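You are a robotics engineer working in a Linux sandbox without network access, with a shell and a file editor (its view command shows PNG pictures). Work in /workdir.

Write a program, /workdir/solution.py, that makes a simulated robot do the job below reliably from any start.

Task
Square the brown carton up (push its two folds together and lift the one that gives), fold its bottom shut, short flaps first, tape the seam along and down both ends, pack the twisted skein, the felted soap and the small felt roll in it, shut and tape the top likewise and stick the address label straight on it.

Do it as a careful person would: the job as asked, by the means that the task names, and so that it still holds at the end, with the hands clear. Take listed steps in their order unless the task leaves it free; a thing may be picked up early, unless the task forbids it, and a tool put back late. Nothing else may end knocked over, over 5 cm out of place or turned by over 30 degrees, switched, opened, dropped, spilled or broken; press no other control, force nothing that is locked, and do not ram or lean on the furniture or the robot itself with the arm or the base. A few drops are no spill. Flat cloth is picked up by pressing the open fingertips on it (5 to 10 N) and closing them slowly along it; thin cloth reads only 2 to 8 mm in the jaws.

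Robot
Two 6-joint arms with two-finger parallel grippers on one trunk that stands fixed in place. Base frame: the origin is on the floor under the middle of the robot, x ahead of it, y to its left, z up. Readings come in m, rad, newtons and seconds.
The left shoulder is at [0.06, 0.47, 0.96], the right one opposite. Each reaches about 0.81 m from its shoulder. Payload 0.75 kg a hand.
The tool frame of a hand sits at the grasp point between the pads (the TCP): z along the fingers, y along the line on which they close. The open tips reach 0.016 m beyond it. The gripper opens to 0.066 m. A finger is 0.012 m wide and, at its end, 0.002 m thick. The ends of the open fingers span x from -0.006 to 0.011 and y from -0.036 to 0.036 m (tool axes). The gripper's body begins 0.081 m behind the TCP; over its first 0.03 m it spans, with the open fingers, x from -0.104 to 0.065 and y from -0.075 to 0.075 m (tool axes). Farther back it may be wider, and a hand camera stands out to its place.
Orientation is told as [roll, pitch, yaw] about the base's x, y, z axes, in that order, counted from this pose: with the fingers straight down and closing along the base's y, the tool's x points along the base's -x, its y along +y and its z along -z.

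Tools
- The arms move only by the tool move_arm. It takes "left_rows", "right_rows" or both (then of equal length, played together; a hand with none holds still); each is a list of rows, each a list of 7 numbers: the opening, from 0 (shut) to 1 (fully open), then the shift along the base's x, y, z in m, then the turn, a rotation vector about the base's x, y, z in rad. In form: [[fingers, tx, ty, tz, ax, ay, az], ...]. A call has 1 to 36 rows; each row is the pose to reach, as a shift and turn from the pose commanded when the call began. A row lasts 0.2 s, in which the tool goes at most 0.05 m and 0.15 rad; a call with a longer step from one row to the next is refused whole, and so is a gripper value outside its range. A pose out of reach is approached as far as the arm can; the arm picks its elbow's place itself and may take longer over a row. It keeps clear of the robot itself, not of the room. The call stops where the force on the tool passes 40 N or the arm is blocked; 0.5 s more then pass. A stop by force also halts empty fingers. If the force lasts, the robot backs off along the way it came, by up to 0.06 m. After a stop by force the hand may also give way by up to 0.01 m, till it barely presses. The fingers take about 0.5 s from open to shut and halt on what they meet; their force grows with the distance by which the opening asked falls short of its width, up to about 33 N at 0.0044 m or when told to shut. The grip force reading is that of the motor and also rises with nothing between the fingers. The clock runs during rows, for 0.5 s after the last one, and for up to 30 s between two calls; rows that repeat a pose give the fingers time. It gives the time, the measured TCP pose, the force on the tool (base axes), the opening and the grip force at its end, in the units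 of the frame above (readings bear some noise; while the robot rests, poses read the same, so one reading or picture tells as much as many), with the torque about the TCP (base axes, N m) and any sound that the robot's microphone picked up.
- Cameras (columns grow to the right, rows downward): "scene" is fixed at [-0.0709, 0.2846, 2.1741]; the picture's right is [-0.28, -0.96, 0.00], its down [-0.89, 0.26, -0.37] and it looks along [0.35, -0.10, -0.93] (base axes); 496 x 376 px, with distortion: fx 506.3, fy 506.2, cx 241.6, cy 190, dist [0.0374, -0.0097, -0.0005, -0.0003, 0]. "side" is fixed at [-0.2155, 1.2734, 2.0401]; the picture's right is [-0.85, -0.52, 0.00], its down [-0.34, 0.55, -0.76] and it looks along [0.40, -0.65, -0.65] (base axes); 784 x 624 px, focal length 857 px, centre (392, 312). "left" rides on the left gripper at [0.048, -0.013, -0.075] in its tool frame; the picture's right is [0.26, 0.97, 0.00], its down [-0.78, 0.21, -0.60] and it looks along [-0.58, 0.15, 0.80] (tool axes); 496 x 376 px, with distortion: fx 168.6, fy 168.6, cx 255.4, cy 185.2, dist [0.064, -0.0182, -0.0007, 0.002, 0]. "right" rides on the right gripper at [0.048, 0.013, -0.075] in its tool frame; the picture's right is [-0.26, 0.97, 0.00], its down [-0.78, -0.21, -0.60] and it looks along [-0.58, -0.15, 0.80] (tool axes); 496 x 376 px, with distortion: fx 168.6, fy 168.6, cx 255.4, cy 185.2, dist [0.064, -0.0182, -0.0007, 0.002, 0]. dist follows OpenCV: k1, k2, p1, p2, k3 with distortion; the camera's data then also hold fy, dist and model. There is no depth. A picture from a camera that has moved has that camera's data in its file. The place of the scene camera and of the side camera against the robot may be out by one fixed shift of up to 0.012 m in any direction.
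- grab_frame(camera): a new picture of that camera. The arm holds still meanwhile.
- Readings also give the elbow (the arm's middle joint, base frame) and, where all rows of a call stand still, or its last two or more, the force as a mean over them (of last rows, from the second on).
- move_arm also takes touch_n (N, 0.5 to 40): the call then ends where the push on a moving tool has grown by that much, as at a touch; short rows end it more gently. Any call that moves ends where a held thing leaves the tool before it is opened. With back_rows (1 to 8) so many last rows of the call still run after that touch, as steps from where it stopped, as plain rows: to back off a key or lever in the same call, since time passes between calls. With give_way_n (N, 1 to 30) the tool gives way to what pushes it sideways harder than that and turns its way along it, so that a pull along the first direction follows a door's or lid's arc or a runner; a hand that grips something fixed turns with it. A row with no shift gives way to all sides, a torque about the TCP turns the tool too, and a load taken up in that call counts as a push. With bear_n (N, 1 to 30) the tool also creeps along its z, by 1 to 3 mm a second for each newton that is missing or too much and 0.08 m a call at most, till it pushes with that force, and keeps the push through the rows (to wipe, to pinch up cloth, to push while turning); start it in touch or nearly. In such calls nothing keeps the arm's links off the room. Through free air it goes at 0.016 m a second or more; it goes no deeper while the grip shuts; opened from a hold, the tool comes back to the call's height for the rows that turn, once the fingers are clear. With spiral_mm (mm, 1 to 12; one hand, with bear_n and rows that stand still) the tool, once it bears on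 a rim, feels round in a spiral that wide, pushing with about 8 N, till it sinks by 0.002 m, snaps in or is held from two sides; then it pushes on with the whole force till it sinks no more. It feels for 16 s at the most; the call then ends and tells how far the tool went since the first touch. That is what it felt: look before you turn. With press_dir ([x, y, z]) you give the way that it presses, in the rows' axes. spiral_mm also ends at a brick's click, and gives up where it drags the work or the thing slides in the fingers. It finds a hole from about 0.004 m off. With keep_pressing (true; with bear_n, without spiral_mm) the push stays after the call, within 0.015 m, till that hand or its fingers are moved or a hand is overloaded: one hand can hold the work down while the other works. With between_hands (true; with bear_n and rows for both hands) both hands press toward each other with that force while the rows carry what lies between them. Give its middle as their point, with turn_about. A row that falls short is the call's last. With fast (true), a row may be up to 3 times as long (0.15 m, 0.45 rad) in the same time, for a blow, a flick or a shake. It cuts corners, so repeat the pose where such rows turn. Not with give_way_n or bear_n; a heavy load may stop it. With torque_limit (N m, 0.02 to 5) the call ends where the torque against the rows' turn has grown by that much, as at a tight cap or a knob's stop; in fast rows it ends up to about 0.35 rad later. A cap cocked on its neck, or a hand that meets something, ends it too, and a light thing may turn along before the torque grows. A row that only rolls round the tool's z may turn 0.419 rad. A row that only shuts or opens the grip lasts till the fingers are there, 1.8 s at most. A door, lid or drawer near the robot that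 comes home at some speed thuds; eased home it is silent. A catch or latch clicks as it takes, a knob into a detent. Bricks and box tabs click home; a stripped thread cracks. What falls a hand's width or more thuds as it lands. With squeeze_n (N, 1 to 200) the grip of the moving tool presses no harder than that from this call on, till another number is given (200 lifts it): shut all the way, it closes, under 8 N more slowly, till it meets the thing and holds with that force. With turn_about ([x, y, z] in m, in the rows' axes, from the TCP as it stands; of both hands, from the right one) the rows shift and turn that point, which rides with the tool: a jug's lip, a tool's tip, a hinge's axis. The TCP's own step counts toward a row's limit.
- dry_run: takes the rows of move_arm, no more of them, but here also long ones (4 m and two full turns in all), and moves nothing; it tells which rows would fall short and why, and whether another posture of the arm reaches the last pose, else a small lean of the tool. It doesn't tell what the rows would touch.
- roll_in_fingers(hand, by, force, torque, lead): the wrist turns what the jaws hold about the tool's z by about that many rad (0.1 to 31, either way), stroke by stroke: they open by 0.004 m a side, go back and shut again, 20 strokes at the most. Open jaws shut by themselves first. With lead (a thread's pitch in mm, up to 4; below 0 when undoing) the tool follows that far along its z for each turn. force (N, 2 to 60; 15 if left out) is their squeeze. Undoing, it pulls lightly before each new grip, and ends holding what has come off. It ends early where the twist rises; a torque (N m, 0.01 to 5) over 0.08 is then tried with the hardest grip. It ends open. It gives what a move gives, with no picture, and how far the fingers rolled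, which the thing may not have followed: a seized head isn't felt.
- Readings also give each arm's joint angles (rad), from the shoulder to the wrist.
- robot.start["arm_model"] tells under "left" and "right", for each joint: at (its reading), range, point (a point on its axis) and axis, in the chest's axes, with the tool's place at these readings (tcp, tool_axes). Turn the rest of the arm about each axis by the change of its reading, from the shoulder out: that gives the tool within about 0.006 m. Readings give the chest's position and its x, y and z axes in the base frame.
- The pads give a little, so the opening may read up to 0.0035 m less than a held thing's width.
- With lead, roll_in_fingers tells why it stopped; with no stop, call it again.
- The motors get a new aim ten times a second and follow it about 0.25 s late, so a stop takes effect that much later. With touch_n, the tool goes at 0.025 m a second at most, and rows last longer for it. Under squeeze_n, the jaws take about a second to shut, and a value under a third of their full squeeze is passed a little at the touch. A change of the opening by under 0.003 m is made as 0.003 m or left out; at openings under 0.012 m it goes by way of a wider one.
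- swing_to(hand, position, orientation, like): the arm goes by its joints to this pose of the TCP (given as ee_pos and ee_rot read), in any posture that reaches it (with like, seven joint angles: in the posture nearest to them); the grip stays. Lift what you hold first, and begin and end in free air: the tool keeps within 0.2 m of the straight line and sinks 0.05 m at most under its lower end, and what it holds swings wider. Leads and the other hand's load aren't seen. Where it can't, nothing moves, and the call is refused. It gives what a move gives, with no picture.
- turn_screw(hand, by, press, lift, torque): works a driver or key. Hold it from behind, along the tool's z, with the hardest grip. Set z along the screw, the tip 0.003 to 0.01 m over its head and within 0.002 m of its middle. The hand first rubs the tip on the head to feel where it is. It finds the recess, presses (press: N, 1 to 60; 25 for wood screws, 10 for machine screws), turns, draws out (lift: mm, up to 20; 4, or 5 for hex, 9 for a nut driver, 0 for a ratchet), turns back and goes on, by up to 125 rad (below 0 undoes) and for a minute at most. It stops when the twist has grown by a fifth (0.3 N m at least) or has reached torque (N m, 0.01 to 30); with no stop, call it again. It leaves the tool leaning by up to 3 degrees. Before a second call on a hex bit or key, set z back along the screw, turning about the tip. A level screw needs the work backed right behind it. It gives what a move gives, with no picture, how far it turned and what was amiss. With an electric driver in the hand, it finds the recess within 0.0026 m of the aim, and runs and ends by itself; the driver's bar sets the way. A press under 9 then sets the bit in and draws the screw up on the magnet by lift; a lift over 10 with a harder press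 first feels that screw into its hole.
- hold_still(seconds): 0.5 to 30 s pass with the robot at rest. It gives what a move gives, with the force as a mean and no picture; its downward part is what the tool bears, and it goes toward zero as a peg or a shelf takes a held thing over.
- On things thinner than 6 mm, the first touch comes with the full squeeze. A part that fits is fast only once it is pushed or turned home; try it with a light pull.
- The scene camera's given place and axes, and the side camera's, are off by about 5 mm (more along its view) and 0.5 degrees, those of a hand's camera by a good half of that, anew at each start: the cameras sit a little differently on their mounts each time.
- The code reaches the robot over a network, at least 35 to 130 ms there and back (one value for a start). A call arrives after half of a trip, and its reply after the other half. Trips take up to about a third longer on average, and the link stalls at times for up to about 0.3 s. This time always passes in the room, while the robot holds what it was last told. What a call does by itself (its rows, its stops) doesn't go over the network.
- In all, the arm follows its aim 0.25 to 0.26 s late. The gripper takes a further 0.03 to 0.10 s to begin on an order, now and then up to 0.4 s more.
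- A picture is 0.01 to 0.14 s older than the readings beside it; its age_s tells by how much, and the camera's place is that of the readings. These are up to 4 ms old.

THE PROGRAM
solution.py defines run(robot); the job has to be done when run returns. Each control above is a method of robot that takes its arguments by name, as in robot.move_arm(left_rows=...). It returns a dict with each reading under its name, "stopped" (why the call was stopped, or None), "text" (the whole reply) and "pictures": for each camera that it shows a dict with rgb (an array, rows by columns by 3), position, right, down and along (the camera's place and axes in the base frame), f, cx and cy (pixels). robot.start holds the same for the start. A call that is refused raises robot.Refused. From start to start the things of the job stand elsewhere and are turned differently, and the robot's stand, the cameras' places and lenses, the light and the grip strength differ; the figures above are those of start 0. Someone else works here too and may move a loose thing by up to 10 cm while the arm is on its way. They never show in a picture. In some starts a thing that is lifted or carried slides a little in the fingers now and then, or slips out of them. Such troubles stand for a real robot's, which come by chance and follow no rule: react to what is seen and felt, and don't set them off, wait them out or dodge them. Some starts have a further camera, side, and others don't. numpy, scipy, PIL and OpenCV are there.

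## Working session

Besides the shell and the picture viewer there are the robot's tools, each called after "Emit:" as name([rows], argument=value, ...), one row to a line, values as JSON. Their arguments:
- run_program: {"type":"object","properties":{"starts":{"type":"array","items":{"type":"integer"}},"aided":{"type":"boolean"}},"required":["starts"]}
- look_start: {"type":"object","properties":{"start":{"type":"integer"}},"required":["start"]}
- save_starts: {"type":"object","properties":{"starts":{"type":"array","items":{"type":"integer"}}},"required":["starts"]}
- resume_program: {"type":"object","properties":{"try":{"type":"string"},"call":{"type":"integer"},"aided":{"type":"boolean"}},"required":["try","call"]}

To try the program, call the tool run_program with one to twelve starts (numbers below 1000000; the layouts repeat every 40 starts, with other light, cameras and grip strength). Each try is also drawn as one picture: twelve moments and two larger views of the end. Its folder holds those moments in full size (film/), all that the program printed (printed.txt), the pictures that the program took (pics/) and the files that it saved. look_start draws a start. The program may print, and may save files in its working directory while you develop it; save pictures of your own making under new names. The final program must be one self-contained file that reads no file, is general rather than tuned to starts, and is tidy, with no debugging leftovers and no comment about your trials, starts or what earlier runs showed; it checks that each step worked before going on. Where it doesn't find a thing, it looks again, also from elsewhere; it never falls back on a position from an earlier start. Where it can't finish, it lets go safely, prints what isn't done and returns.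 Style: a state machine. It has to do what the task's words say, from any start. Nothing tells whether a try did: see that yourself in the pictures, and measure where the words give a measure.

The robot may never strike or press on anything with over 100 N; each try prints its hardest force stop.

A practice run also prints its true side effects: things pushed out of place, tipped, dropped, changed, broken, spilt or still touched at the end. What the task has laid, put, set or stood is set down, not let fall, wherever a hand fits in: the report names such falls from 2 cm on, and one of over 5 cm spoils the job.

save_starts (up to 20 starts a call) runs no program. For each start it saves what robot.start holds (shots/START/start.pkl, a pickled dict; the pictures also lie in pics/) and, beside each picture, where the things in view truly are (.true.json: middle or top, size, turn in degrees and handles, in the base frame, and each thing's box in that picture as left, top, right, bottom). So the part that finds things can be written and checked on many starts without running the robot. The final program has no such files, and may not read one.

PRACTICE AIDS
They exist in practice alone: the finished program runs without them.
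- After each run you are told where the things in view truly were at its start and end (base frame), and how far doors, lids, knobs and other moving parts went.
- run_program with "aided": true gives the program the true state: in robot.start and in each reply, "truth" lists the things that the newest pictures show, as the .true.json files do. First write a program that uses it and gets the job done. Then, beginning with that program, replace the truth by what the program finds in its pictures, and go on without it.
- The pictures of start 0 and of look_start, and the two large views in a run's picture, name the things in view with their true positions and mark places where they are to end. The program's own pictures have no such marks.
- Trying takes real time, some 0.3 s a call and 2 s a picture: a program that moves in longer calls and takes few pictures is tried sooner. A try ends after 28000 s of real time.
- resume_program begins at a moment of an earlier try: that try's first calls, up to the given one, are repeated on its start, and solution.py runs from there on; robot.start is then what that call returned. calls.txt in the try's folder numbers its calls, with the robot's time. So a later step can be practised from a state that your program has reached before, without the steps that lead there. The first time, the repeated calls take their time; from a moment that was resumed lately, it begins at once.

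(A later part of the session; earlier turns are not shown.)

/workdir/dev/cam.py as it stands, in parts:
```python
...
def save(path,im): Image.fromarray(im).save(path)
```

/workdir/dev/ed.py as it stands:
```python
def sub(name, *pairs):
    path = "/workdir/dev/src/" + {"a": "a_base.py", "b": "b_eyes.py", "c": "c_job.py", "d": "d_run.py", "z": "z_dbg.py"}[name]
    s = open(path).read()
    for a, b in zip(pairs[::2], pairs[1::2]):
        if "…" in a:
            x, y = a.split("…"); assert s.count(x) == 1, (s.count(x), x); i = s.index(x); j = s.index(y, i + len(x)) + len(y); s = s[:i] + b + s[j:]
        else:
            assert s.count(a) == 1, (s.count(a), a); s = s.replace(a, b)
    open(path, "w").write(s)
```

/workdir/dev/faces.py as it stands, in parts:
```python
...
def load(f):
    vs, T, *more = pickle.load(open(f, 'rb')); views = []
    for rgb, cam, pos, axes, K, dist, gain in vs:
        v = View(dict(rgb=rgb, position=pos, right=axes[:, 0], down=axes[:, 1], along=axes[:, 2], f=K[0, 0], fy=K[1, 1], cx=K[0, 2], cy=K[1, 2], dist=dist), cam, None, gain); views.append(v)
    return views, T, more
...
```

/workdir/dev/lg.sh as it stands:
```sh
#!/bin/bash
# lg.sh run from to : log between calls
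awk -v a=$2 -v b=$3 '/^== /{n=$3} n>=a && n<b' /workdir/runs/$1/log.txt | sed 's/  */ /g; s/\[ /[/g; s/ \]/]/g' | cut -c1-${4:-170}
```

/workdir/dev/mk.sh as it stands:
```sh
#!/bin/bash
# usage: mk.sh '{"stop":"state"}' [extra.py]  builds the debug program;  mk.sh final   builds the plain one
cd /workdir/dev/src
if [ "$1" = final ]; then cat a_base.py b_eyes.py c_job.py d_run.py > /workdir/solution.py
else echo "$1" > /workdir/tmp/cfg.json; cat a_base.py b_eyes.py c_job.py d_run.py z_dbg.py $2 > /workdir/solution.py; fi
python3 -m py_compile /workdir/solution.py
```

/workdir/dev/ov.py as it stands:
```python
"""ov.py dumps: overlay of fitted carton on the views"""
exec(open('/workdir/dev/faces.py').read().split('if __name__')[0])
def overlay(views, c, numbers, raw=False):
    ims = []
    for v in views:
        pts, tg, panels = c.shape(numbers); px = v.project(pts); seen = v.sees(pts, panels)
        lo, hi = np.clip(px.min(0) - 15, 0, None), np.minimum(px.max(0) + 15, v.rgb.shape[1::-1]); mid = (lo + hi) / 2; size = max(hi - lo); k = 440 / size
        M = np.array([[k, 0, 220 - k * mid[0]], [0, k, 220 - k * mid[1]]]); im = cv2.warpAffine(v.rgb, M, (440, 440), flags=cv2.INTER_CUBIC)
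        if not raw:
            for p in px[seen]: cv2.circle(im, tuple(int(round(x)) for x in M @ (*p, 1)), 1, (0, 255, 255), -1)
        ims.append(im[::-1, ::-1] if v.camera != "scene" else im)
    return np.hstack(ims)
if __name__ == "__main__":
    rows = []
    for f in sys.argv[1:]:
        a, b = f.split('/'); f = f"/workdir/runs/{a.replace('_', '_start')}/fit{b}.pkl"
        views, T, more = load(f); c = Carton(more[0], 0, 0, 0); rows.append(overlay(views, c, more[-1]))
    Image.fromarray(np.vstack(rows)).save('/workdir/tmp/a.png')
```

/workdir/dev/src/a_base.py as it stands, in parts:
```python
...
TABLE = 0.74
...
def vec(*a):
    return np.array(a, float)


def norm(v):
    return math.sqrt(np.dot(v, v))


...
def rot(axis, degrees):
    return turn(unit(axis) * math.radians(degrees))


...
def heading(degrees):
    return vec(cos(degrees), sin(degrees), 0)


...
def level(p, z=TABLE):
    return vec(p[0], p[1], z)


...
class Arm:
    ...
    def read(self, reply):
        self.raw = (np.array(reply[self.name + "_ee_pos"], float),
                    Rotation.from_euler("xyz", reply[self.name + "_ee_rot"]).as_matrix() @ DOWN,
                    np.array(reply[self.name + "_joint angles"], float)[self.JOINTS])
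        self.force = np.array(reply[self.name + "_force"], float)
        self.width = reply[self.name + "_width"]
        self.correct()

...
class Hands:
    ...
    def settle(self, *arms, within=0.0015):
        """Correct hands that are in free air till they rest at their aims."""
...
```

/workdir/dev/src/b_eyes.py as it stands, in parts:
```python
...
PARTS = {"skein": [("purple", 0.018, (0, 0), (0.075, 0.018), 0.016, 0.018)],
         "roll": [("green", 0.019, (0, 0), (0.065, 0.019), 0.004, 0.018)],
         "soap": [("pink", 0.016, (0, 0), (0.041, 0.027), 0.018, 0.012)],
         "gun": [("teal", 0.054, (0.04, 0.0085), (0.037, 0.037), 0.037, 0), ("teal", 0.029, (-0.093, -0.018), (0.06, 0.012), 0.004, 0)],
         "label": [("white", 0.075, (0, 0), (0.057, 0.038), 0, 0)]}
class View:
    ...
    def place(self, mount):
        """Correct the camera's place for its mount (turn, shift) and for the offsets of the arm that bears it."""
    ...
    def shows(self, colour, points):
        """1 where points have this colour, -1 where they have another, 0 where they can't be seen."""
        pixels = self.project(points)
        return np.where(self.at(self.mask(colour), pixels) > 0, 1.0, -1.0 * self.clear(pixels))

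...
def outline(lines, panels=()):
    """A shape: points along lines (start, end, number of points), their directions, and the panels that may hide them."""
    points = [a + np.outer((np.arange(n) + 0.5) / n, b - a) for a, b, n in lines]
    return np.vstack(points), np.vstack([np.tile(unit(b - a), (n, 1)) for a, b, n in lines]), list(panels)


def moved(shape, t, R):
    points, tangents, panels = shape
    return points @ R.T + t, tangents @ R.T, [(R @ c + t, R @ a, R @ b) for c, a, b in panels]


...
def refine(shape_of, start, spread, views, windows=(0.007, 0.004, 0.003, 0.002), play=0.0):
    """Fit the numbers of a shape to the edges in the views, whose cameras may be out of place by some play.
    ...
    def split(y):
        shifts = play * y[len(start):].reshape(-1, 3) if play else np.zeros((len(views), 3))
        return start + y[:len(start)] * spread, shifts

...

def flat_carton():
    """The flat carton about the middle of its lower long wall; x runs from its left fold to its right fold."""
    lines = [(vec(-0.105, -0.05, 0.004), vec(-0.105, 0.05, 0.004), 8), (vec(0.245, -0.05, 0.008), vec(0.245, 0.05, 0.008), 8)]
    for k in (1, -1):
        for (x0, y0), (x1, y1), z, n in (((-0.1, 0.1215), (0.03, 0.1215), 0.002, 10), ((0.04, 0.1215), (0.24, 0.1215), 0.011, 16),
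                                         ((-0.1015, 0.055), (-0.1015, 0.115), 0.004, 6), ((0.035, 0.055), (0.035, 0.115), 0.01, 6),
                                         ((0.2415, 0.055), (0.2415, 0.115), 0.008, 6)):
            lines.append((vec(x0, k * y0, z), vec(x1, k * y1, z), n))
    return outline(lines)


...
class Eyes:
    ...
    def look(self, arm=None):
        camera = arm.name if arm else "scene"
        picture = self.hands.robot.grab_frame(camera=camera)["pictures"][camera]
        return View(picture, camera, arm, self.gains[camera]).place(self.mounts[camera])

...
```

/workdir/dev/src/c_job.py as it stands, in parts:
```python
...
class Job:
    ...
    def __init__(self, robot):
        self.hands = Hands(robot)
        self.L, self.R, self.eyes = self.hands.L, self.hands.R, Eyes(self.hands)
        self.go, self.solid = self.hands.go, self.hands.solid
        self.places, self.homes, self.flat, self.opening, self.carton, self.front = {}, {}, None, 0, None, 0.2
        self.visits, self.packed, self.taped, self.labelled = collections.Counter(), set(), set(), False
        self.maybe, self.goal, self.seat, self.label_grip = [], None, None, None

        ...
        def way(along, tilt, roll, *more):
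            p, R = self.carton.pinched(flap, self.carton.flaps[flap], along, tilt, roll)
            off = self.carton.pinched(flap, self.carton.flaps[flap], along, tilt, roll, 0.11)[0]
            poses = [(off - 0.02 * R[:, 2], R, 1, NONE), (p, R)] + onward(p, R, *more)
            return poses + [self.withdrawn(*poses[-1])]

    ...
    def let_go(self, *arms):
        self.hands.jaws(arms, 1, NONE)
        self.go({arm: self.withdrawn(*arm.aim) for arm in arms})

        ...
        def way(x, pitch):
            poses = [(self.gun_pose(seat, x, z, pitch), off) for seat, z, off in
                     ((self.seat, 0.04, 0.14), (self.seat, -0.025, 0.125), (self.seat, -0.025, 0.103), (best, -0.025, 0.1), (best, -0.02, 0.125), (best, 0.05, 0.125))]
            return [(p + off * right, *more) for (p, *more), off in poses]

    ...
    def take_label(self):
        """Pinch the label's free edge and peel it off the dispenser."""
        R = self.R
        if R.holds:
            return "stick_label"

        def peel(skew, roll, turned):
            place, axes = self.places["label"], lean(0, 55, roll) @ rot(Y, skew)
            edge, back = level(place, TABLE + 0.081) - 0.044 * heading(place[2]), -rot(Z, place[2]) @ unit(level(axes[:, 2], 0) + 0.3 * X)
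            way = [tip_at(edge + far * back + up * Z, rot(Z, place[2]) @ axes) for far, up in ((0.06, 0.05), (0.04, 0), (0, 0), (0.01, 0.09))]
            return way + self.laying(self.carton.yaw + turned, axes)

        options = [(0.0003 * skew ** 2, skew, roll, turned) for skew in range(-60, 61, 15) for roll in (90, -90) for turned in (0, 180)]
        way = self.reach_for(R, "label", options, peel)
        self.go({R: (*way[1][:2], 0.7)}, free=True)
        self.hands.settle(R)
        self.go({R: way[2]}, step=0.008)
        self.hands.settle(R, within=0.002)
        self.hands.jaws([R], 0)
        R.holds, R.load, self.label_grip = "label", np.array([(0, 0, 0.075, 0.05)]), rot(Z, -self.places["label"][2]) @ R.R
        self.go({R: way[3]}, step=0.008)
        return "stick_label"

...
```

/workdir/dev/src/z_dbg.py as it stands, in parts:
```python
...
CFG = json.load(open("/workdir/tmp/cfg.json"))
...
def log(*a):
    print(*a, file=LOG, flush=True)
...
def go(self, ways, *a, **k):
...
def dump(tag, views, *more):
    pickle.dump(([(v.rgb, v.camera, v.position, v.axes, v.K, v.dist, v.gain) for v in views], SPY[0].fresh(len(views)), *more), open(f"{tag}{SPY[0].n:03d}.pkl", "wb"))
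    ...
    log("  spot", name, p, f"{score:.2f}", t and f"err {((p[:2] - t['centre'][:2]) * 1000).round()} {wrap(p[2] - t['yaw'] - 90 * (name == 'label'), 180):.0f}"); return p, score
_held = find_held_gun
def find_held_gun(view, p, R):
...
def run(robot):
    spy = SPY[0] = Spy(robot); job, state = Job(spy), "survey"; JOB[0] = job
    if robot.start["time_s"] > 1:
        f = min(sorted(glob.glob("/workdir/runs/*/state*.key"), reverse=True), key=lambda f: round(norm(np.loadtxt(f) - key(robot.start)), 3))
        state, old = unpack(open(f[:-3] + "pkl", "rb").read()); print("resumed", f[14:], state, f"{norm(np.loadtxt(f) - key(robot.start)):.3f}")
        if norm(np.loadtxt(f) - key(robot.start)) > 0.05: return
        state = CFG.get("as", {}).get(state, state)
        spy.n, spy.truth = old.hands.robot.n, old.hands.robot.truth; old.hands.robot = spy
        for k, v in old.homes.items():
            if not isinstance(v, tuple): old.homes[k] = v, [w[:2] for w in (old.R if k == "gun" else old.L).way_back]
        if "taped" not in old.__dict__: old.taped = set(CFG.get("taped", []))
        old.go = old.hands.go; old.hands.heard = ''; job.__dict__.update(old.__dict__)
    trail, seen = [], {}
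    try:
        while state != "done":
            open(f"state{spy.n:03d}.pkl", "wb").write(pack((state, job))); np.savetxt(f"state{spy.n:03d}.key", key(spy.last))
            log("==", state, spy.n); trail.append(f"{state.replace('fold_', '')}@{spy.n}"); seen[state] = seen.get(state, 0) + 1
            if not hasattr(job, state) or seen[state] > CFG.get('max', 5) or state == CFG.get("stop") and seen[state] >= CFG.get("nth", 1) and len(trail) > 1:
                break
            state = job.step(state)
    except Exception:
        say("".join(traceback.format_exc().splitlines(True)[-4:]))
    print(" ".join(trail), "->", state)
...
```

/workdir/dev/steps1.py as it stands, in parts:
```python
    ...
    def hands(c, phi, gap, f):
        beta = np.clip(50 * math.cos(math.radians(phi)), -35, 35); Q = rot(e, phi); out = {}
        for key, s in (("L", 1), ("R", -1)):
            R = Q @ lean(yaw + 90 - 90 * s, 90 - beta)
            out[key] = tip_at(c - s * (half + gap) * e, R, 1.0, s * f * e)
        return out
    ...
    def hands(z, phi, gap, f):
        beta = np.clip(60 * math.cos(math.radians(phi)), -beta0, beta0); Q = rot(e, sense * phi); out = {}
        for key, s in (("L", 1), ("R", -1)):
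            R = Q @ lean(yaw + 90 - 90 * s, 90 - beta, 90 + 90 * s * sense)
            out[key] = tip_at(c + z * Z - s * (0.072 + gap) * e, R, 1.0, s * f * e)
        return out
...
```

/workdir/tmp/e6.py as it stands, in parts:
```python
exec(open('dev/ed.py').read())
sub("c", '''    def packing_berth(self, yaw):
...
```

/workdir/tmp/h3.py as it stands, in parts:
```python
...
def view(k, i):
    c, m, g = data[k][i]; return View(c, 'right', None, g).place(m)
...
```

View /workdir/tmp/a.png

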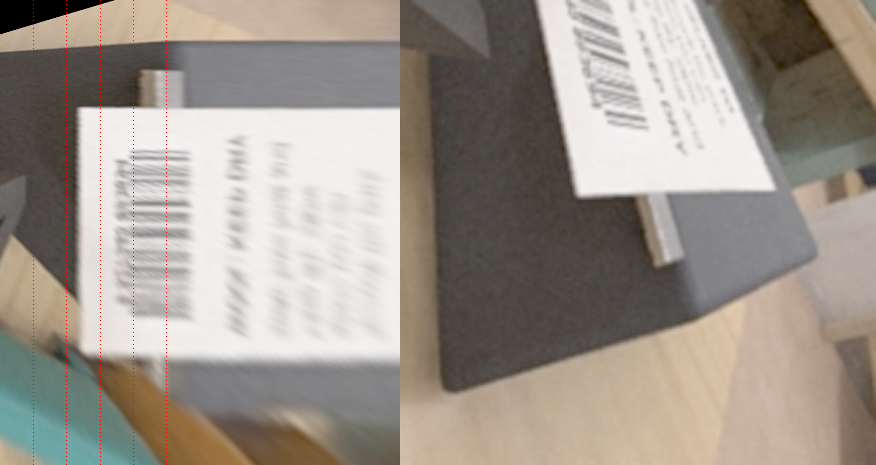

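```bash
cd /workdir && cat > tmp/e.py <<'E'
exec(open('dev/ed.py').read())
sub("b", '''def flat_carton():''', '''def label_offset(view, place):
    """How far the label on its dispenser lies off this place as one near view has it, and how well it shows."""
    _, height, _, half, *_ = PARTS["label"][0]
    corners = [vec(a * half[0], b * half[1], height) for a, b in ((1, 1), (1, -1), (-1, -1), (-1, 1))]
    shape = outline([(corners[k - 1], corners[k], 20) for k in range(4)])
    view.robot[:] = 0
    off, share = refine(lambda x: moved(shape, level(place) + x[:3], rot(Z, place[2] + x[3])), np.zeros(4), (0.03, 0.03, 0.03, 8),
                        [view], (0.008, 0.005, 0.003, 0.002, 0.002))
    return off[:3], share


def flat_carton():''')
sub("c", '''level(place, TABLE + 0.081) - 0.044 * heading(place[2])''', '''level(place, TABLE + 0.079) - 0.04 * heading(place[2])''',
'''        self.go({R: way[2]}, step=0.008)
        self.hands.settle(R, within=0.002)''', '''        off, share = label_offset(self.eyes.look(R), self.places["label"])
        self.go({R: (way[2][0] + off * (share > 0.55),)}, step=0.008)
        self.hands.settle(R, within=0.002)''',
'''        self.go({R: way[3]}, step=0.008)
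        return "stick_label"''', '''        if R.width < 0.002:
            self.go({R: way[3]}, step=0.008)
            if label_offset(self.eyes.look(R), self.places["label"])[1] < 0.5:
                return "stick_label"
        self.let_go(R)
        return "take_label"''')
sub("z", '''_held = find_held_gun''', '''_label_offset = label_offset
def label_offset(view, place):
    off, share = _label_offset(view, place); dump("lab", [view], place); log(f"  label off {(off * 1000).round()} q{share:.2f}"); return off, share
_held = find_held_gun''')
E
python3 tmp/e.py; dev/mk.sh '{"lines":2}'; dev/lg.sh 123_start31 405 440 200; python3 dev/ov.py 123_31/419
```

```text
== fold_right 413
 choose right [0.0, 55.0, 90.0] [0.9 0.1 2.5 2.7 0.3 -1.3] 0.46
 [414 699s travel:523] r [0.307 -0.115 0.89] e[-1 3 1] r0 F[1 1 2] w0.0659
 [415 700s fold_right:1683] r [0.317 -0.102 0.868] e[0 -1 -2] r0 F[-2 -3 2] w0.0659
 [416 703s fold_right:1684] r [0.359 -0.029 0.814] e[0 -3 -5] r1 F[-2 -6 15] w0.0659 l [0.395 0.079 0.833] e[-1 -3 2] r0 F[-3 4 4] w0.0292
 fit 419 upright 0.417 -0.001 -27 sh2 q0.81 2,6,-0@89/90 -1,5,-0@-8/-6 0,4,-0@98/99 2,3,-0@-21/90 1s
 FIT 419 upr 0.417 -0.001 -27 sh2 q0.81 2,6,-0@89/90 -1,5,-0@-8/-6 0,4,-0@98/99 2,3,-0@-21/90
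 tips [-56. 60. -12.] [-38. -51. -31.]
 TROUBLE the right flap has not gone down
== recover 419
 [420 706s jaws:396] r [0.359 -0.028 0.814] e[-1 -3 -5] r1 F[-3 -4 2] w0.0659
 [421 707s let_go:1510] r [0.346 -0.048 0.864] e[0 2 0] r0 F[3 5 -5] w0.0659
 [422 710s free_hands:1192] r [0.324 -0.083 0.985] e[1 0 1] r1 F[-1 0 -3] w0.0659
 [423 711s jaws:396] l [0.399 0.081 0.833] e[3 0 2] r1 F[-2 4 3] w0.0659
 [424 713s let_go:1510] l [0.379 0.09 0.883] e[0 -1 -1] r0 F[4 -6 -3] w0.0659
 [425 715s free_hands:1192] l [0.353 0.12 1.004] e[0 0 -1] r0 F[1 -1 -4] w0.0659
== inspect 425
 [426 721s travel:523] l [0.372 0.168 1.037] e[0 -1 4] r0 F[-1 0 -3] w0.0659 r [0.374 -0.169 1.034] e[2 1 0] r0 F[-5 -4 -3] w0.0659
 fit 429 upright 0.416 -0.005 -25 sh2 q0.89 1,6,-0@89/88 -0,7,-0@-8/-8 1,6,-0@89/86 2,6,-0@49/48 1s
 FIT 429 upr 0.416 -0.005 -25 sh2 q0.89 1,6,-0@89/88 -0,7,-0@-8/-8 1,6,-0@89/86 2,6,-0@49/48
== fold_near 429
 [430 727s travel:523] l [0.297 0.135 0.904] e[0 0 -1] r0 F[0 -2 4] w0.0659
 [431 728s fold_near:1660] l [0.329 0.123 0.884] e[0 1 -1] r0 F[-3 5 1] w0.0659
 [432 732s fold_near:1661] l [0.391 0.076 0.831] e[1 2 0] r1 F[-3 7 3] w0.0292
 [433 734s jaws:396] r [0.374 -0.169 1.034] e[2 1 0] r0 F[-2 -2 -1] w0.0659
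 [434 735s let_go:1510] r [0.368 -0.186 1.092] e[0 0 2] r0 F[-1 0 -4] w0.0659
 [435 736s travel:523] r [0.37 -0.173 1.035] e[-1 1 2] r0 F[1 0 3] w0.0659
 fit 438 upright 0.415 -0.004 -26 sh2 q0.85 0,5,-0@88/88 -1,6,-0@-8/-7 -0,4,-0@101/102 1,5,-0@50/48 0s
 FIT 438 upr 0.415 -0.004 -26 sh2 q0.85 0,5,-0@88/88 -1,6,-0@-8/-7 -0,4,-0@101/102 1,5,-0@50/48
 tips [-56. 61. -14.]
== fold_right 438
 choose right [0.0, 55.0, 90.0] [0.8 0.1 2.4 2.4 0.4 -1.] 0.43
 [439 742s travel:523] r [0.32 -0.12 0.89] e[1 -2 0] r0 F[1 0 1] w0.0659
 [440 742s fold_right:1683] r [0.327 -0.101 0.871] e[-1 0 1] r0 F[-1 -3 4] w0.0659
 [441 746s fold_right:1684] r [0.361 -0.035 0.814] e[-1 -5 -5] r1 F[-5 -8 21] w0.0659 l [0.391 0.073 0.832] e[1 -1 1] r1 F[0 2 3] w0.0292
 fit 444 upright 0.418 -0.004 -24 sh2 q0.80 1,6,-0@89/90 -1,5,-0@-7/-6 0,4,-0@99/100 2,4,-0@-17/90 0s
 FIT 444 upr 0.418 -0.004 -24 sh2 q0.80 1,6,-0@89/90 -1,5,-0@-7/-6 0,4,-0@99/100 2,4,-0@-17/90
 tips [-56. 59. -13.] [-40. -51. -31.]
 TROUBLE the right flap has not gone down
```

Emit:
resume_program(try="123_start37", call=504, aided=true)

```text
start 37: the program ran to its end; ended at 1046 s after 123 calls; force stops 0; side effects: none; picture: runs/125_start37/film.png
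truly, at the start (base frame, m): twisted skein middle [0.38, 0.365, 0.758], turned -71.0 degrees; brown carton inside top [0.448, -0.002, 0.813], turned -97.0 degrees; felted soap middle [0.579, 0.317, 0.756], turned -58.0 degrees; small felt roll middle [0.511, 0.186, 0.759], turned -50.0 degrees; address label middle [0.489, -0.518, 0.815], turned -113.0 degrees; brown carton back bottom flap middle [0.389, -0.136, 0.751], turned to 0.0 degrees (shut 90.0, open 0.0); brown carton right bottom flap middle [0.389, -0.171, 0.744], turned to -0.0 degrees (shut 90.0, open 0.0); brown carton front bottom flap middle [0.406, 0.003, 0.742], turned to 0.0 degrees (shut 90.0, open 0.0); brown carton left bottom flap middle [0.415, 0.038, 0.748], turned to 0.0 degrees (shut 90.0, open 0.0); brown carton back wall middle [0.475, -0.146, 0.751], turned to 178.0 degrees (shut 90.0, open 0.0); brown carton right wall middle [0.47, -0.181, 0.744], turned to 2.0 degrees (shut 90.0, open 0.0); brown carton left wall middle [0.496, 0.027, 0.748], turned to 2.0 degrees (shut 90.0, open 0.0); brown carton back top flap middle [0.56, -0.157, 0.751], turned to 0.0 degrees (shut 90.0, open 0.0); brown carton right top flap middle [0.552, -0.191, 0.744], turned to -0.0 degrees (shut 90.0, open 0.0); brown carton front top flap middle [0.578, -0.018, 0.742], turned to 0.0 degrees (shut 90.0, open 0.0); brown carton left top flap middle [0.578, 0.017, 0.748], turned to 0.0 degrees (shut 90.0, open 0.0)
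truly, at the end (base frame, m): brown carton middle [0.396, -0.052, 0.792], turned 159.0 degrees; address label middle [0.45, -0.245, 0.74], turned 120.0 degrees; brown carton front top flap middle [0.409, -0.019, 0.843], turned to 90.3 degrees (shut 90.0, open 0.0); brown carton back top flap middle [0.44, 0.046, 0.843], turned to 90.3 degrees (shut 90.0, open 0.0); brown carton right top flap middle [0.357, 0.038, 0.839], turned to 90.0 degrees (shut 90.0, open 0.0); brown carton left top flap middle [0.491, -0.011, 0.839], turned to 90.0 degrees (shut 90.0, open 0.0); brown carton back wall middle [0.453, 0.08, 0.792], turned to 87.7 degrees (shut 90.0, open 0.0); brown carton right wall middle [0.324, 0.052, 0.792], turned to 92.3 degrees (shut 90.0, open 0.0); brown carton left wall middle [0.524, -0.025, 0.792], turned to 92.3 degrees (shut 90.0, open 0.0); leaflet middle [0.717, 0.164, 0.887], turned -85.0 degrees; teal tape gun middle [0.61, -0.352, 0.769], turned 6.0 degrees
truly, parts that move: brown carton back bottom flap turns from 90 (shut) to 0 (open) degrees: 0 at the start, 0 to 0 on the way, 0 at the end; brown carton right bottom flap turns from 90 (shut) to 0 (open) degrees: -0 at the start, -0 to -0 on the way, -0 at the end; brown carton front bottom flap turns from 90 (shut) to 0 (open) degrees: 0 at the start, 0 to 90 on the way, 90 at the end; brown carton left bottom flap turns from 90 (shut) to 0 (open) degrees: 0 at the start, 0 to 0 on the way, 0 at the end; brown carton back wall turns from 90 (shut) to 0 (open) degrees: 178 at the start, 87.7 to 178 on the way, 87.7 at the end; brown carton right wall turns from 90 (shut) to 0 (open) degrees: 2 at the start, 2 to 92.3 on the way, 92.3 at the end; brown carton left wall turns from 90 (shut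) to 0 (open) degrees: 2 at the start, 2 to 92.3 on the way, 92.3 at the end; brown carton back top flap turns from 90 (shut) to 0 (open) degrees: 0 at the start, 0 to 90.3 on the way, 90.3 at the end
resumed 124_start37/state504.key take_label 0.000
  REACH take_label:2043 right short 0.117 to [ 0.392 -0.341  0.832] q [ 0.39  0.23  2.71 -3.08  0.8   1.87]
  REACH take_label:2051 right short 0.200 to [ 0.419 -0.305  0.939] q [ 0.44 -0.12  2.57 -3.08  0.41  2.42]
take_label: the label is not to be seen
take_label@504 take_label@519 take_label@533 take_label@544 stick_label@582 take_label@602 recover@614 inspect@620 take_label@627 -> take_label
```

View /workdir/tmp/a.png

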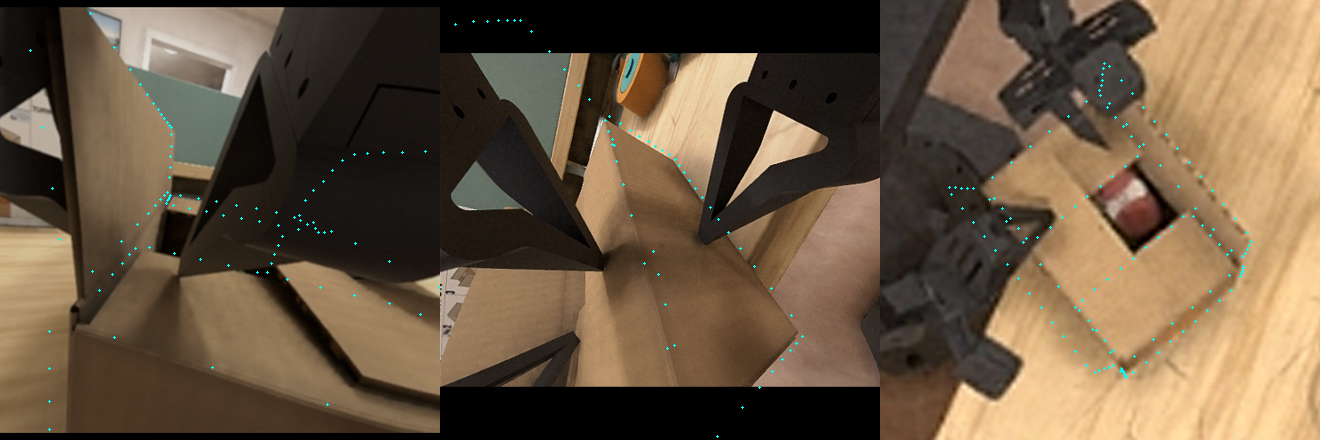

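```bash
cd /workdir && dev/lg.sh 125_start37 500 544 130 | grep -v settle; ls runs/125_start37/lab*; python3 - <<'E'
exec(open('/workdir/dev/faces.py').read().split('if __name__')[0])
import glob
ims=[load(f)[0][0].rgb[::-1,::-1] for f in sorted(glob.glob('/workdir/runs/125_start37/lab*.pkl'))[1:4]]
Image.fromarray(np.hstack(ims)).save('/workdir/tmp/a.png')
E
```

```text
== take_label 504
 choose right [0.0, -90.0, 0.0] [0.4 -0.1 2.7 -2. 0.7 1.] 0.57
 [505 866s travel:523] r [0.385 -0.472 0.873] e[-1 -1 4] r0 F[4 2 -4] w0.066
 spot label [0.477 -0.514 -22.904] 0.84 err [-12. 4.] 0
 [508 867s take_label:2043] r [0.402 -0.48 0.817] e[-1 3 -2] r1 F[-4 0 4] w0.046
 label off [-4. -0. -2.] q0.78
 [512 871s take_label:2046] r [0.437 -0.5 0.817] e[1 -2 -1] r0 F[-4 0 2] w0.046
 [515 874s jaws:396] r [0.436 -0.498 0.818] e[0 1 1] r0 F[-1 -1 -5] w0.0
 [516 877s take_label:2051] r [0.431 -0.493 0.91] e[0 2 1] r0 F[0 0 -4] w0.0
 label off [5. -2. -3.] q0.80
 [518 879s jaws:396] r [0.431 -0.491 0.91] e[1 3 2] r1 F[2 0 -3] w0.066
 [519 881s let_go:1521] r [0.406 -0.482 0.955] e[2 1 1] r0 F[1 1 -4] w0.066
== take_label 519
 choose right [0.0, -90.0, 0.0] [0.4 -0.1 2.7 -2. 0.7 1.] 0.47
 [520 884s travel:523] r [0.384 -0.476 0.868] e[-1 -1 -1] r0 F[1 -1 3] w0.066
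 spot label [0.477 -0.514 -22.919] 0.84 err [-12. 4.] 0
 [523 885s take_label:2043] r [0.403 -0.482 0.819] e[0 1 0] r0 F[-3 -1 3] w0.046
 label off [-4. -0. -2.] q0.79
 [528 889s take_label:2046] r [0.435 -0.5 0.817] e[-1 -1 0] r0 F[-3 0 2] w0.046
 [529 890s jaws:396] r [0.436 -0.499 0.816] e[0 0 -1] r0 F[-2 1 1] w0.0
 [530 894s take_label:2051] r [0.432 -0.496 0.91] e[1 -1 1] r0 F[0 0 -4] w0.0
 label off [5. -3. -3.] q0.80
 [532 896s jaws:396] r [0.433 -0.494 0.911] e[2 1 2] r0 F[1 0 -2] w0.066
 [533 897s let_go:1521] r [0.404 -0.483 0.955] e[-1 0 1] r0 F[1 0 -4] w0.066
== take_label 533
 choose right [0.0, -90.0, 0.0] [0.4 -0.1 2.7 -2. 0.7 1.] 0.47
 [534 900s travel:523] r [0.384 -0.477 0.869] e[-1 -2 0] r1 F[2 0 3] w0.066
 spot label [0.477 -0.514 -23.061] 0.84 err [-12. 4.] -0
 [537 901s take_label:2043] r [0.403 -0.482 0.819] e[0 1 0] r0 F[-4 -1 3] w0.046
 label off [-4. 0. -2.] q0.80
 [539 903s take_label:2046] r [0.436 -0.499 0.816] e[0 -1 -1] r0 F[-5 1 3] w0.046
 [540 904s jaws:396] r [0.436 -0.498 0.816] e[0 0 -1] r0 F[-6 0 4] w0.0013
 [541 908s take_label:2051] r [0.43 -0.495 0.908] e[0 0 -1] r0 F[0 0 -4] w0.0002
 label off [3. 4. -5.] q0.52
 [543 909s jaws:396] r [0.431 -0.492 0.908] e[0 2 -1] r1 F[0 0 -2] w0.0655
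 [544 911s let_go:1521] r [0.404 -0.483 0.953] e[0 0 -1] r0 F[1 0 -3] w0.0655
runs/125_start37/lab511.pkl
runs/125_start37/lab517.pkl
runs/125_start37/lab527.pkl
runs/125_start37/lab531.pkl
runs/125_start37/lab538.pkl
runs/125_start37/lab542.pkl
runs/125_start37/lab577.pkl
runs/125_start37/lab582.pkl
```

View /workdir/tmp/a.png

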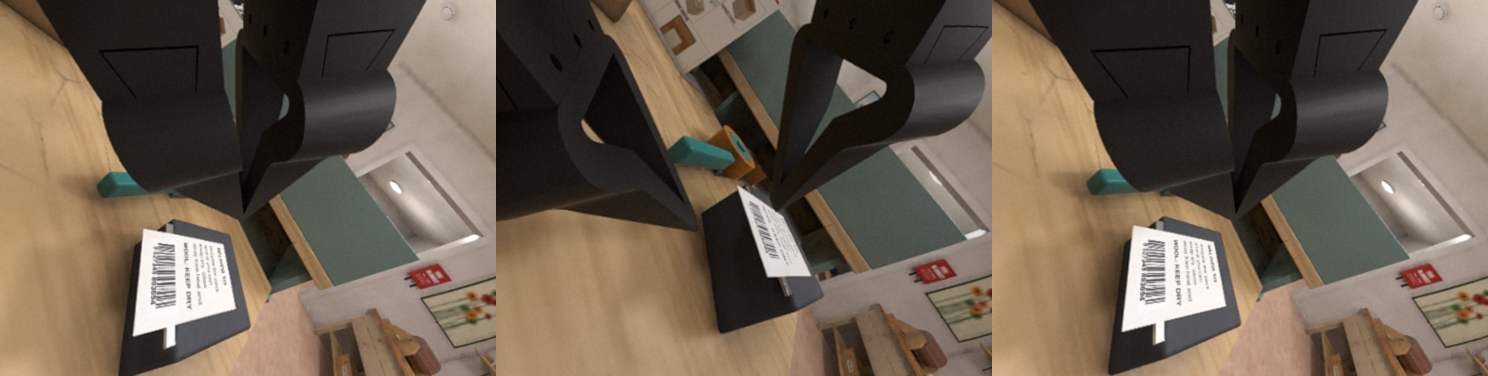

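```bash
cd /workdir && grep -h -B2 "== stick_label" runs/1[12]*/log.txt | grep -o "w0[.0-9]*" | paste - - | sort | uniq -c | tr '\n' ' '; cat > tmp/e.py <<'E'
exec(open('dev/ed.py').read())
sub("c", '''level(place, TABLE + 0.079) - 0.04 * heading(place[2])''', '''level(place, TABLE + 0.079) - self.label_bite * heading(place[2])''',
'''        if R.width < 0.002:
…        return "take_label"''', '''        caught = R.width > 0.0025
        if not caught:
            self.go({R: way[3]}, step=0.008)
            off, share = label_offset(self.eyes.look(R), self.places["label"])
            if R.width > 0.00015 or share < 0.68 or norm(off) > 0.015:
                return "stick_label"
        self.label_bite += 0.005 if caught else -0.004
        self.let_go(R)
        return "take_label"''',
'''self.maybe, self.goal, self.seat, self.label_grip = [], None, None, None''', '''self.maybe, self.goal, self.seat, self.label_grip, self.label_bite = [], None, None, None, 0.035''')
sub("z", '''old.go = old.hands.go;''', '''old.label_bite = CFG.get("bite", 0.035); old.go = old.hands.go;''')
E
python3 tmp/e.py; dev/mk.sh '{"lines":2,"bite":0.024}'
```

```text
      1 w0.0	       9 w0.0	w0.0       1 w0.0002	w0.0       1 w0.0003	w0.0       1 w0.0003	w0.0001       1 w0.0003	w0.0003       1 w0.0004	w0.0       2 w0.0006	w0.0003       1 w0.001	w0.0003       1 w0.0015	w0.0004 
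```

Emit:
resume_program(try="123_start37", call=504, aided=true)

```text
start 37: the program ran to its end; ended at 935 s after 44 calls; force stops 0; side effects: none; picture: runs/126_start37/film.png
truly, at the start (base frame, m): twisted skein middle [0.38, 0.365, 0.758], turned -71.0 degrees; brown carton inside top [0.448, -0.002, 0.813], turned -97.0 degrees; felted soap middle [0.579, 0.317, 0.756], turned -58.0 degrees; small felt roll middle [0.511, 0.186, 0.759], turned -50.0 degrees; address label middle [0.489, -0.518, 0.815], turned -113.0 degrees; brown carton back bottom flap middle [0.389, -0.136, 0.751], turned to 0.0 degrees (shut 90.0, open 0.0); brown carton right bottom flap middle [0.389, -0.171, 0.744], turned to -0.0 degrees (shut 90.0, open 0.0); brown carton front bottom flap middle [0.406, 0.003, 0.742], turned to 0.0 degrees (shut 90.0, open 0.0); brown carton left bottom flap middle [0.415, 0.038, 0.748], turned to 0.0 degrees (shut 90.0, open 0.0); brown carton back wall middle [0.475, -0.146, 0.751], turned to 178.0 degrees (shut 90.0, open 0.0); brown carton right wall middle [0.47, -0.181, 0.744], turned to 2.0 degrees (shut 90.0, open 0.0); brown carton left wall middle [0.496, 0.027, 0.748], turned to 2.0 degrees (shut 90.0, open 0.0); brown carton back top flap middle [0.56, -0.157, 0.751], turned to 0.0 degrees (shut 90.0, open 0.0); brown carton right top flap middle [0.552, -0.191, 0.744], turned to -0.0 degrees (shut 90.0, open 0.0); brown carton front top flap middle [0.578, -0.018, 0.742], turned to 0.0 degrees (shut 90.0, open 0.0); brown carton left top flap middle [0.578, 0.017, 0.748], turned to 0.0 degrees (shut 90.0, open 0.0)
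truly, at the end (base frame, m): brown carton middle [0.396, -0.053, 0.792], turned 159.0 degrees; address label middle [0.409, -0.009, 0.845], turned -112.0 degrees; brown carton front top flap middle [0.408, -0.02, 0.843], turned to 90.3 degrees (shut 90.0, open 0.0); brown carton back top flap middle [0.44, 0.046, 0.843], turned to 90.3 degrees (shut 90.0, open 0.0); brown carton right top flap middle [0.357, 0.037, 0.839], turned to 90.0 degrees (shut 90.0, open 0.0); brown carton left top flap middle [0.491, -0.011, 0.839], turned to 90.0 degrees (shut 90.0, open 0.0); brown carton back wall middle [0.453, 0.079, 0.792], turned to 87.7 degrees (shut 90.0, open 0.0); brown carton right wall middle [0.324, 0.052, 0.792], turned to 92.3 degrees (shut 90.0, open 0.0); brown carton left wall middle [0.524, -0.025, 0.792], turned to 92.3 degrees (shut 90.0, open 0.0); leaflet middle [0.717, 0.164, 0.887], turned -85.0 degrees; teal tape gun middle [0.61, -0.352, 0.769], turned 6.0 degrees
truly, parts that move: brown carton back bottom flap turns from 90 (shut) to 0 (open) degrees: 0 at the start, 0 to 0 on the way, 0 at the end; brown carton right bottom flap turns from 90 (shut) to 0 (open) degrees: -0 at the start, -0 to -0 on the way, -0 at the end; brown carton front bottom flap turns from 90 (shut) to 0 (open) degrees: 0 at the start, 0 to 90 on the way, 90 at the end; brown carton left bottom flap turns from 90 (shut) to 0 (open) degrees: 0 at the start, 0 to 0 on the way, 0 at the end; brown carton back wall turns from 90 (shut) to 0 (open) degrees: 178 at the start, 87.7 to 178 on the way, 87.7 at the end; brown carton right wall turns from 90 (shut) to 0 (open) degrees: 2 at the start, 2 to 92.3 on the way, 92.3 at the end; brown carton left wall turns from 90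 (shut) to 0 (open) degrees: 2 at the start, 2 to 92.3 on the way, 92.3 at the end; brown carton back top flap turns from 90 (shut) to 0 (open) degrees: 0 at the start, 0 to 90.3 on the way, 90.3 at the end
resumed 125_start37/state504.key take_label 0.000
  REACH press_label:2091 left short 0.009 to [0.436 0.004 0.885] q [ 0.81  0.91  0.71  0.24  1.41 -1.16]
take_label@504 stick_label@516 press_label@535 -> done
```

```bash
cd /workdir && dev/lg.sh 126_start37 500 600 130 | grep -v "settle\|fit \|travel\|choose"
```

```text
== take_label 504
 spot label [0.477 -0.514 -22.719] 0.83 err [-12. 4.] 0
 [508 867s take_label:2043] r [0.416 -0.486 0.817] e[-2 4 -2] r0 F[-4 0 3] w0.046
 label off [-0. -1. -3.] q0.80
 [513 872s take_label:2046] r [0.453 -0.508 0.817] e[-1 -1 0] r0 F[-4 0 2] w0.046
 [514 873s jaws:396] r [0.455 -0.508 0.818] e[1 -1 2] r1 F[-10 1 8] w0.0002
 [515 877s take_label:2052] r [0.446 -0.501 0.908] e[0 0 -1] r0 F[-1 2 -3] w0.0002
 label off [4. 7. 5.] q0.55
== stick_label 516
 FIT 522 upr 0.420 0.013 -21 sh-4 q0.85 -5,0,-0@90/90 -2,-1,-0@90/90 -4,-0,-0@90/90 -6,0,-0@90/90
 [523 889s stick_label:2075] r [0.376 0.002 0.855] e[1 -3 3] r0 F[-3 -7 2] w0.0002
 [525 897s stick_label:2078] l [0.435 -0.008 0.844] e[0 -1 -1] r0 F[3 -3 15] w0.0406
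 [526 899s jaws:396] r [0.377 0.001 0.853] e[3 -5 1] r1 F[-2 -11 1] w0.0102
 [527 902s stick_label:2080] r [0.339 0.018 0.858] e[2 -3 6] r1 F[-2 -11 1] w0.0102
 [528 906s stick_label:2081] r [0.291 -0.049 0.904] e[2 -2 3] r0 F[2 8 -2] w0.0102 l [0.437 -0.008 0.87] e[1 0 0] r1 F[6 -6 -1] w0
 FIT 532 upr 0.420 0.013 -22 sh-2 q0.87 -4,-1,-0@90/90 -3,0,-0@90/90 -3,0,-0@90/90 -3,-0,-0@90/90
 spot label [0.403 -0.009 -21.86] 0.98 err [-6. -0.] 0
== press_label 535
 spot label [0.404 -0.009 -21.857] 0.98 err [-5. -0.] 0
 [541 928s press_label:2091] l [0.438 0.002 0.866] e[4 1 -4] r1 F[0 0 -4] w0.04
 REACH press_label:2091 left short 0.009 to [0.436 0.004 0.885] q [0.81 0.91 0.71 0.24 1.41 -1.16]
 FIT 545 upr 0.420 0.013 -22 sh-1 q0.87 -4,-1,-0@90/90 -5,0,-0@90/90 -4,1,-0@90/90 -4,-0,-0@90/90
 spot label [0.404 -0.009 -21.934] 0.97 err [-5. -0.] 0
```

```bash
cd /workdir && sed -i 's/None, None, None, 0.035$/None, None, None, 0.03/' dev/src/c_job.py && sed -i 's/CFG.get("bite", 0.035)/CFG.get("bite", 0.03)/' dev/src/z_dbg.py; dev/lg.sh 123_start31 556 625 150 | grep -v "held\|rips\|heard\|fit " | cut -c1-140; grep -B8 -A1 "right flap has not" runs/123_start15/log.txt | cut -c1-170
```

```text
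== right_gun 558
 choose right [0.04, -90.0] [0.4 0.2 1.4 0.7 1.2 -1.2] 0.13
 [560 950s travel:523] r [0.469 -0.165 1.063] e[0 0 -4] r0 F[0 1 -8] w0.0216 T0.13 g33
 [562 956s right_gun:1758] r [0.473 -0.148 1.077] e[3 0 -3] r1 F[1 1 -8] w0.0216 T0.25 g33
== tape 563
 choose right [] [0.5 0.6 0.9 -2.1 -1. 1.7] 2.76
 [564 960s travel:518] r [0.47 -0.249 1.218] e[-1 1 2] r1 F[5 4 0] w0.0216 T0.34 g33
 [566 962s travel:523] r [0.45 -0.328 1.323] e[0 0 2] r1 F[1 0 -7] w0.0216 T0.37 g33
 [567 flip right] None
 [568 968s travel:523] r [0.563 -0.039 1.074] e[1 -5 0] r1 F[-12 -6 -8] w0.0216 T0.25 g33
 [570 972s roll_tape:1794] r [0.602 -0.041 0.989] e[0 1 1] r0 F[-15 -6 -5] w0.0216 T0.23 g33
 REACH roll_tape:1794 right short 0.007 to [0.601 -0.056 0.994] q [0.4 0.98 0.58 -2.04 -1.18 1.93]
 [572 973s roll_tape:1794] r [0.586 -0.025 0.985] e[-10 13 0] r5 F[5 0 -3] w0.022 T0.78 g33
 [574 976s roll_tape:1794] r [0.551 -0.027 1.027] e[-11 6 -6] r4 F[18 6 -3] w0.022 T0.47 g33
 REACH roll_tape:1794 right short 0.002 to [0.561 -0.048 1.04] q [0.46 0.71 0.94 -2.03 -1.04 1.77]
 [576 981s roll_tape:1794] r [0.453 -0.026 1.039] e[-1 -4 -3] r1 F[8 5 -2] w0.0216 T0.25 g33
 [578 983s roll_tape:1794] r [0.429 -0.024 1.038] e[3 -6 -2] r2 F[7 4 1] w0.0216 T0.40 g33
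 [580 984s roll_tape:1794] r [0.411 -0.018 1.043] e[2 -1 -1] r3 F[2 2 2] w0.0216 T0.45 g33
 [581 987s tape:1833] l [0.346 0.072 0.891] e[0 -1 -1] r1 F[3 -8 -2] w0.0518
 choose left [-90.0] [0.6 0.5 1.5 0.9 0.9 0.] 0.08
 [582 991s travel:523] l [0.434 0.033 0.896] e[2 -2 1] r0 F[1 0 2] w0.0
 [583 992s steady:1821] l [0.43 0.016 0.857] e[0 1 0] r0 F[-7 5 2] w0.0
 [584 994s steady:1822] l [0.426 0.018 0.839] e[-3 3 -6] r1 F[0 4 14] w0.0
 [586 997s roll_tape:1794] r [0.334 -0.006 1.039] e[2 2 -2] r2 F[5 6 2] w0.0216 T0.43 g33
 [588 1001s roll_tape:1794] r [0.224 0.005 1.008] e[1 2 -5] r3 F[3 1 5] w0.0216 T0.47 g33
 [590 1007s roll_tape:1794] r [0.113 0.018 0.933] e[0 3 -1] r2 F[1 -5 -2] w0.0216 T0.47 g33
 [592 1008s roll_tape:1794] r [0.119 0.016 0.93] e[1 2 0] r2 F[0 2 -1] w0.0216 T0.40 g33
 [594 1009s roll_tape:1794] r [0.125 0.014 0.93] e[0 0 0] r2 F[-3 6 -9] w0.0216 T0.47 g33
 [596 1010s roll_tape:1794] r [0.127 0.012 0.932] e[2 -1 3] r3 F[-4 3 -10] w0.0216 T0.68 g34
 [598 1011s roll_tape:1794] r [0.13 0.014 0.935] e[5 0 8] r5 F[-5 0 -11] w0.022 T0.80 g32
 [600 1012s roll_tape:1794] r [0.134 0.016 0.932] e[2 3 14] r3 F[-6 -1 -7] w0.022 T0.81 g33
 [602 1013s roll_tape:1794] r [0.148 0.011 0.919] e[4 0 10] r3 F[-6 4 -6] w0.022 T0.80 g33
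 FAR right hand row 17 (row 17: joint 6 at its end (1 is at the shoulder); short by 0.009 m and 0.017 rad)
 TROUBLE right hand out of reach, approached as far as the arm can: row 17 (row 17: joint 6 at its end (1 is at the shoulder); short by 0.00
 [603 1018s tape:1837] r [0.2 0.008 1.07] e[0 0 0] r0 F[0 1 -3] w0.022 T0.31 g33
 REACH tape:1837 right short 0.234 to [0.195 -0.006 1.076] q [1.31 -0.14 2.09 1.53 -0.07 -2.06]
 ^ raised in tape:1837
== recover 603
 [604 1019s free_hands:1190] r [0.169 0.012 1.074] e[-1 0 4] r3 F[3 1 -6] w0.022 T0.37 g33
 OFF 604 free_hands:1190 right q [1.42 -0.15 2.06 2.12 -0.2 -2.59] aim [1.41 -0.15 2.1 1.56 -0.16 -2.05]
 [605 1020s free_hands:1192] r [0.158 -0.021 1.102] e[-3 4 12] r3 F[1 7 -4] w0.022 T0.33 g33
 OFF 605 free_hands:1192 right q [1.43 -0.29 2.11 2.37 -0.26 -2.86] aim [1.42 -0.3 2.18 1.98 -0.18 -2.47]
 [606 1021s settle:407] r [0.165 -0.025 1.096] e[3 0 6] r2 F[1 8 -2] w0.022 T0.34 g33
 [607 1022s settle:407] r [0.16 -0.026 1.086] e[-2 -1 -4] r1 F[-1 -5 -3] w0.022 T0.28 g33
 choose right [] [0.4 0.4 1.7 -0.2 0.7 -2.7] 0.39
 [608 1023s travel:518] r [0.161 -0.026 1.087] e[-1 -1 -3] r1 F[-2 -4 -3] w0.022 T0.27 g33
 [610 1028s travel:523] r [0.423 -0.339 1.439] e[4 0 -5] r1 F[0 0 -7] w0.0216 T0.53 g33
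 [611 flip right] None
 [612 1036s travel:523] r [0.541 -0.279 0.881] e[-3 -1 -5] r1 F[-7 -3 -5] w0.0216 T0.19 g33
 [613 1039s put_back:1174] r [0.544 -0.277 0.76] e[-1 1 1] r1 F[-2 0 2] w0.022 T0.31 g33
 [614 1041s jaws:396] r [0.545 -0.277 0.758] e[0 1 0] r0 F[-1 -1 2] w0.0659
 [615 1042s put_back:1178] r [0.546 -0.277 0.886] e[1 1 -1] r0 F[0 0 -4] w0.0659
 [616 1045s free_hands:1192] l [0.395 0.052 0.956] e[-3 -1 -3] r0 F[8 -6 -2] w0.0
== inspect 616
 [617 1051s travel:523] l [0.365 0.138 1.03] e[1 -1 -3] r0 F[6 -4 2] w0.0659 r [0.365 -0.199 1.036] e[1 0 3] r1 F[5 3 1] w0.0659
 FIT 620 upr 0.410 -0.031 -7 sh2 q0.88 1,7,-0@90/90 -0,7,-0@90/90 0,6,-0@90/90 1,7,-0@90/90
== check_tape 620
 [621 1052s travel:523] l [0.364 0.139 1.03] e[-1 0 -3] r0 F[-2 2 -3] w0.0659 r [0.364 -0.199 1.035] e[-1 0 1] r0 F[0 1 -1] w0.0659
 FIT 624 upr 0.411 -0.031 -7 sh2 q0.88 1,7,-0@90/90 0,7,-0@90/90 1,6,-0@90/90 2,7,-0@90/90
 [625 1056s travel:523] l [0.292 0.14 0.938] e[0 1 3] r0 F[4 -5 -1] w0.0659 r [0.508 -0.214 0.935] e[0 -1 0] r1 F[-10 -2 0] w0.0659
 tape [0.7 0.68 0.69 0.68 0.66 0.68 0.7 0.31 0.28 0.14 0.11]
  fit 160 bottom up 0.359 -0.002 -25 sh-1 q0.66 -6,-3,1@82/90 -8,-2,-0@0/-1 -6,-2,1@92/106 -6,-4,2@91/90 2s
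  fit 160 bottom up 0.355 -0.002 -25 sh-2 q0.67 -9,-2,1@84/90 -11,-2,-0@-1/-1 -10,-2,1@90/106 -10,-3,2@91/90 2s
  FIT 160 bot 0.355 -0.002 -25 sh-2 q0.67 -9,-2,1@84/90 -11,-2,-0@-1/-1 -10,-2,1@90/106 -10,-3,2@91/90
  fit 163 bottom up 0.363 0.015 -24 sh-4 q0.54 -1,16,1@81/90 -2,14,-0@-3/-1 -3,13,1@93/106 -3,14,2@-6/90 1s
  fit 163 bottom up 0.358 -0.002 -25 sh-2 q0.68 -7,-3,1@81/90 -8,-3,-0@0/-1 -7,-2,1@90/106 -7,-4,2@91/90 1s
  fit 163 bottom up 0.355 -0.001 -25 sh-1 q0.68 -10,-2,1@81/90 -12,-2,-0@-1/-1 -11,-2,1@89/106 -10,-3,2@91/90 3s
  FIT 163 bot 0.355 -0.001 -25 sh-1 q0.68 -10,-2,1@81/90 -12,-2,-0@-1/-1 -11,-2,1@89/106 -10,-3,2@91/90
  tips [-55.  80. -14.] [-40. -30.  10.]
  TROUBLE the right flap has not gone down
== recover 163
```

```bash
cd /workdir && dev/lg.sh 123_start15 140 164 190 | grep -v " fit "; grep -h -B1 "== fold_left" runs/1[12]*/log.txt | grep tips | sed 's/  */ /g' | awk -F'] ' '{print $2}' | tr '\n' ' '; python3 dev/ov.py 123_15/157
```

```text
== fold_right 151
 choose right [0.0, 35.0, -90.0] [1. -0.2 2.1 0.1 0.6 -1.8] 0.33
 [152 275s travel:523] r [0.262 -0.112 0.968] e[2 -1 -1] r0 F[4 6 0] w0.0659
 [153 276s fold_right:1683] r [0.266 -0.093 0.946] e[-2 0 -2] r0 F[-3 -5 0] w0.0659
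 [154 279s fold_right:1684] r [0.305 -0.012 0.925] e[4 7 28] r4 F[-3 -6 30] w0.0659 l [0.338 0.094 0.9] e[5 4 0] r2 F[-4 5 7] w0.0303
 FIT 157 bot 0.365 0.015 -26 sh-1 q0.70 -8,-4,-0@87/85 -7,-1,-0@-1/-2 -7,1,-0@92/106 -7,-1,-0@54/56
 FIT 160 bot 0.355 -0.002 -25 sh-2 q0.67 -9,-2,1@84/90 -11,-2,-0@-1/-1 -10,-2,1@90/106 -10,-3,2@91/90
 FIT 163 bot 0.355 -0.001 -25 sh-1 q0.68 -10,-2,1@81/90 -12,-2,-0@-1/-1 -11,-2,1@89/106 -10,-3,2@91/90
 tips [-55. 80. -14.] [-40. -30. 10.]
 TROUBLE the right flap has not gone down
== recover 163
 [164 294s jaws:396] r [0.301 -0.021 0.89] e[0 -1 -6] r1 F[-1 -1 0] w0.0659
 [165 296s let_go:1510] r [0.293 -0.037 0.95] e[0 2 0] r0 F[0 0 -5] w0.0659
 [166 298s free_hands:1192] r [0.276 -0.074 1.069] e[2 -1 -1] r0 F[1 1 -4] w0.0659
 [167 300s jaws:396] l [0.336 0.09 0.901] e[3 0 1] r1 F[-1 0 2] w0.0655
 [168 302s let_go:1510] l [0.317 0.1 0.952] e[2 1 -3] r0 F[1 -1 -4] w0.0655
 [169 304s free_hands:1192] l [0.295 0.128 1.073] e[0 0 -1] r0 F[0 -2 -4] w0.0655
[-42. -45. -24.] [-42. -45. -23.] [-32. -51. -27.] [-42. -45. -22.] [-48. -47. -25.] [-38. -54. -23.] [-38. -46. -22.] [-41. -42. -25.] [-33. -50. -28.] [-38. -45. -22.] [-39. -50. -20.] [-41. -41. -25.] [-42. -43. -25.] [-43. -45. -22.] [-34. -51. -25.] [-42. -45. -23.] [-38. -53. -30.] [-40. -45. -23.] [-37. -53. -22.] [-45. -46. -24.] [-39. -51. -31.] [-40. -44. -25.] [-34. -53. -33.] [-41. -44. -23.] [-37. -54. -22.] [-41. -51. -24.] [-42. -50. -27.] [-43. -43. -25.] [-36. -52. -31.] [-40. -46. -25.] [-47. -56. -23.] 
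```

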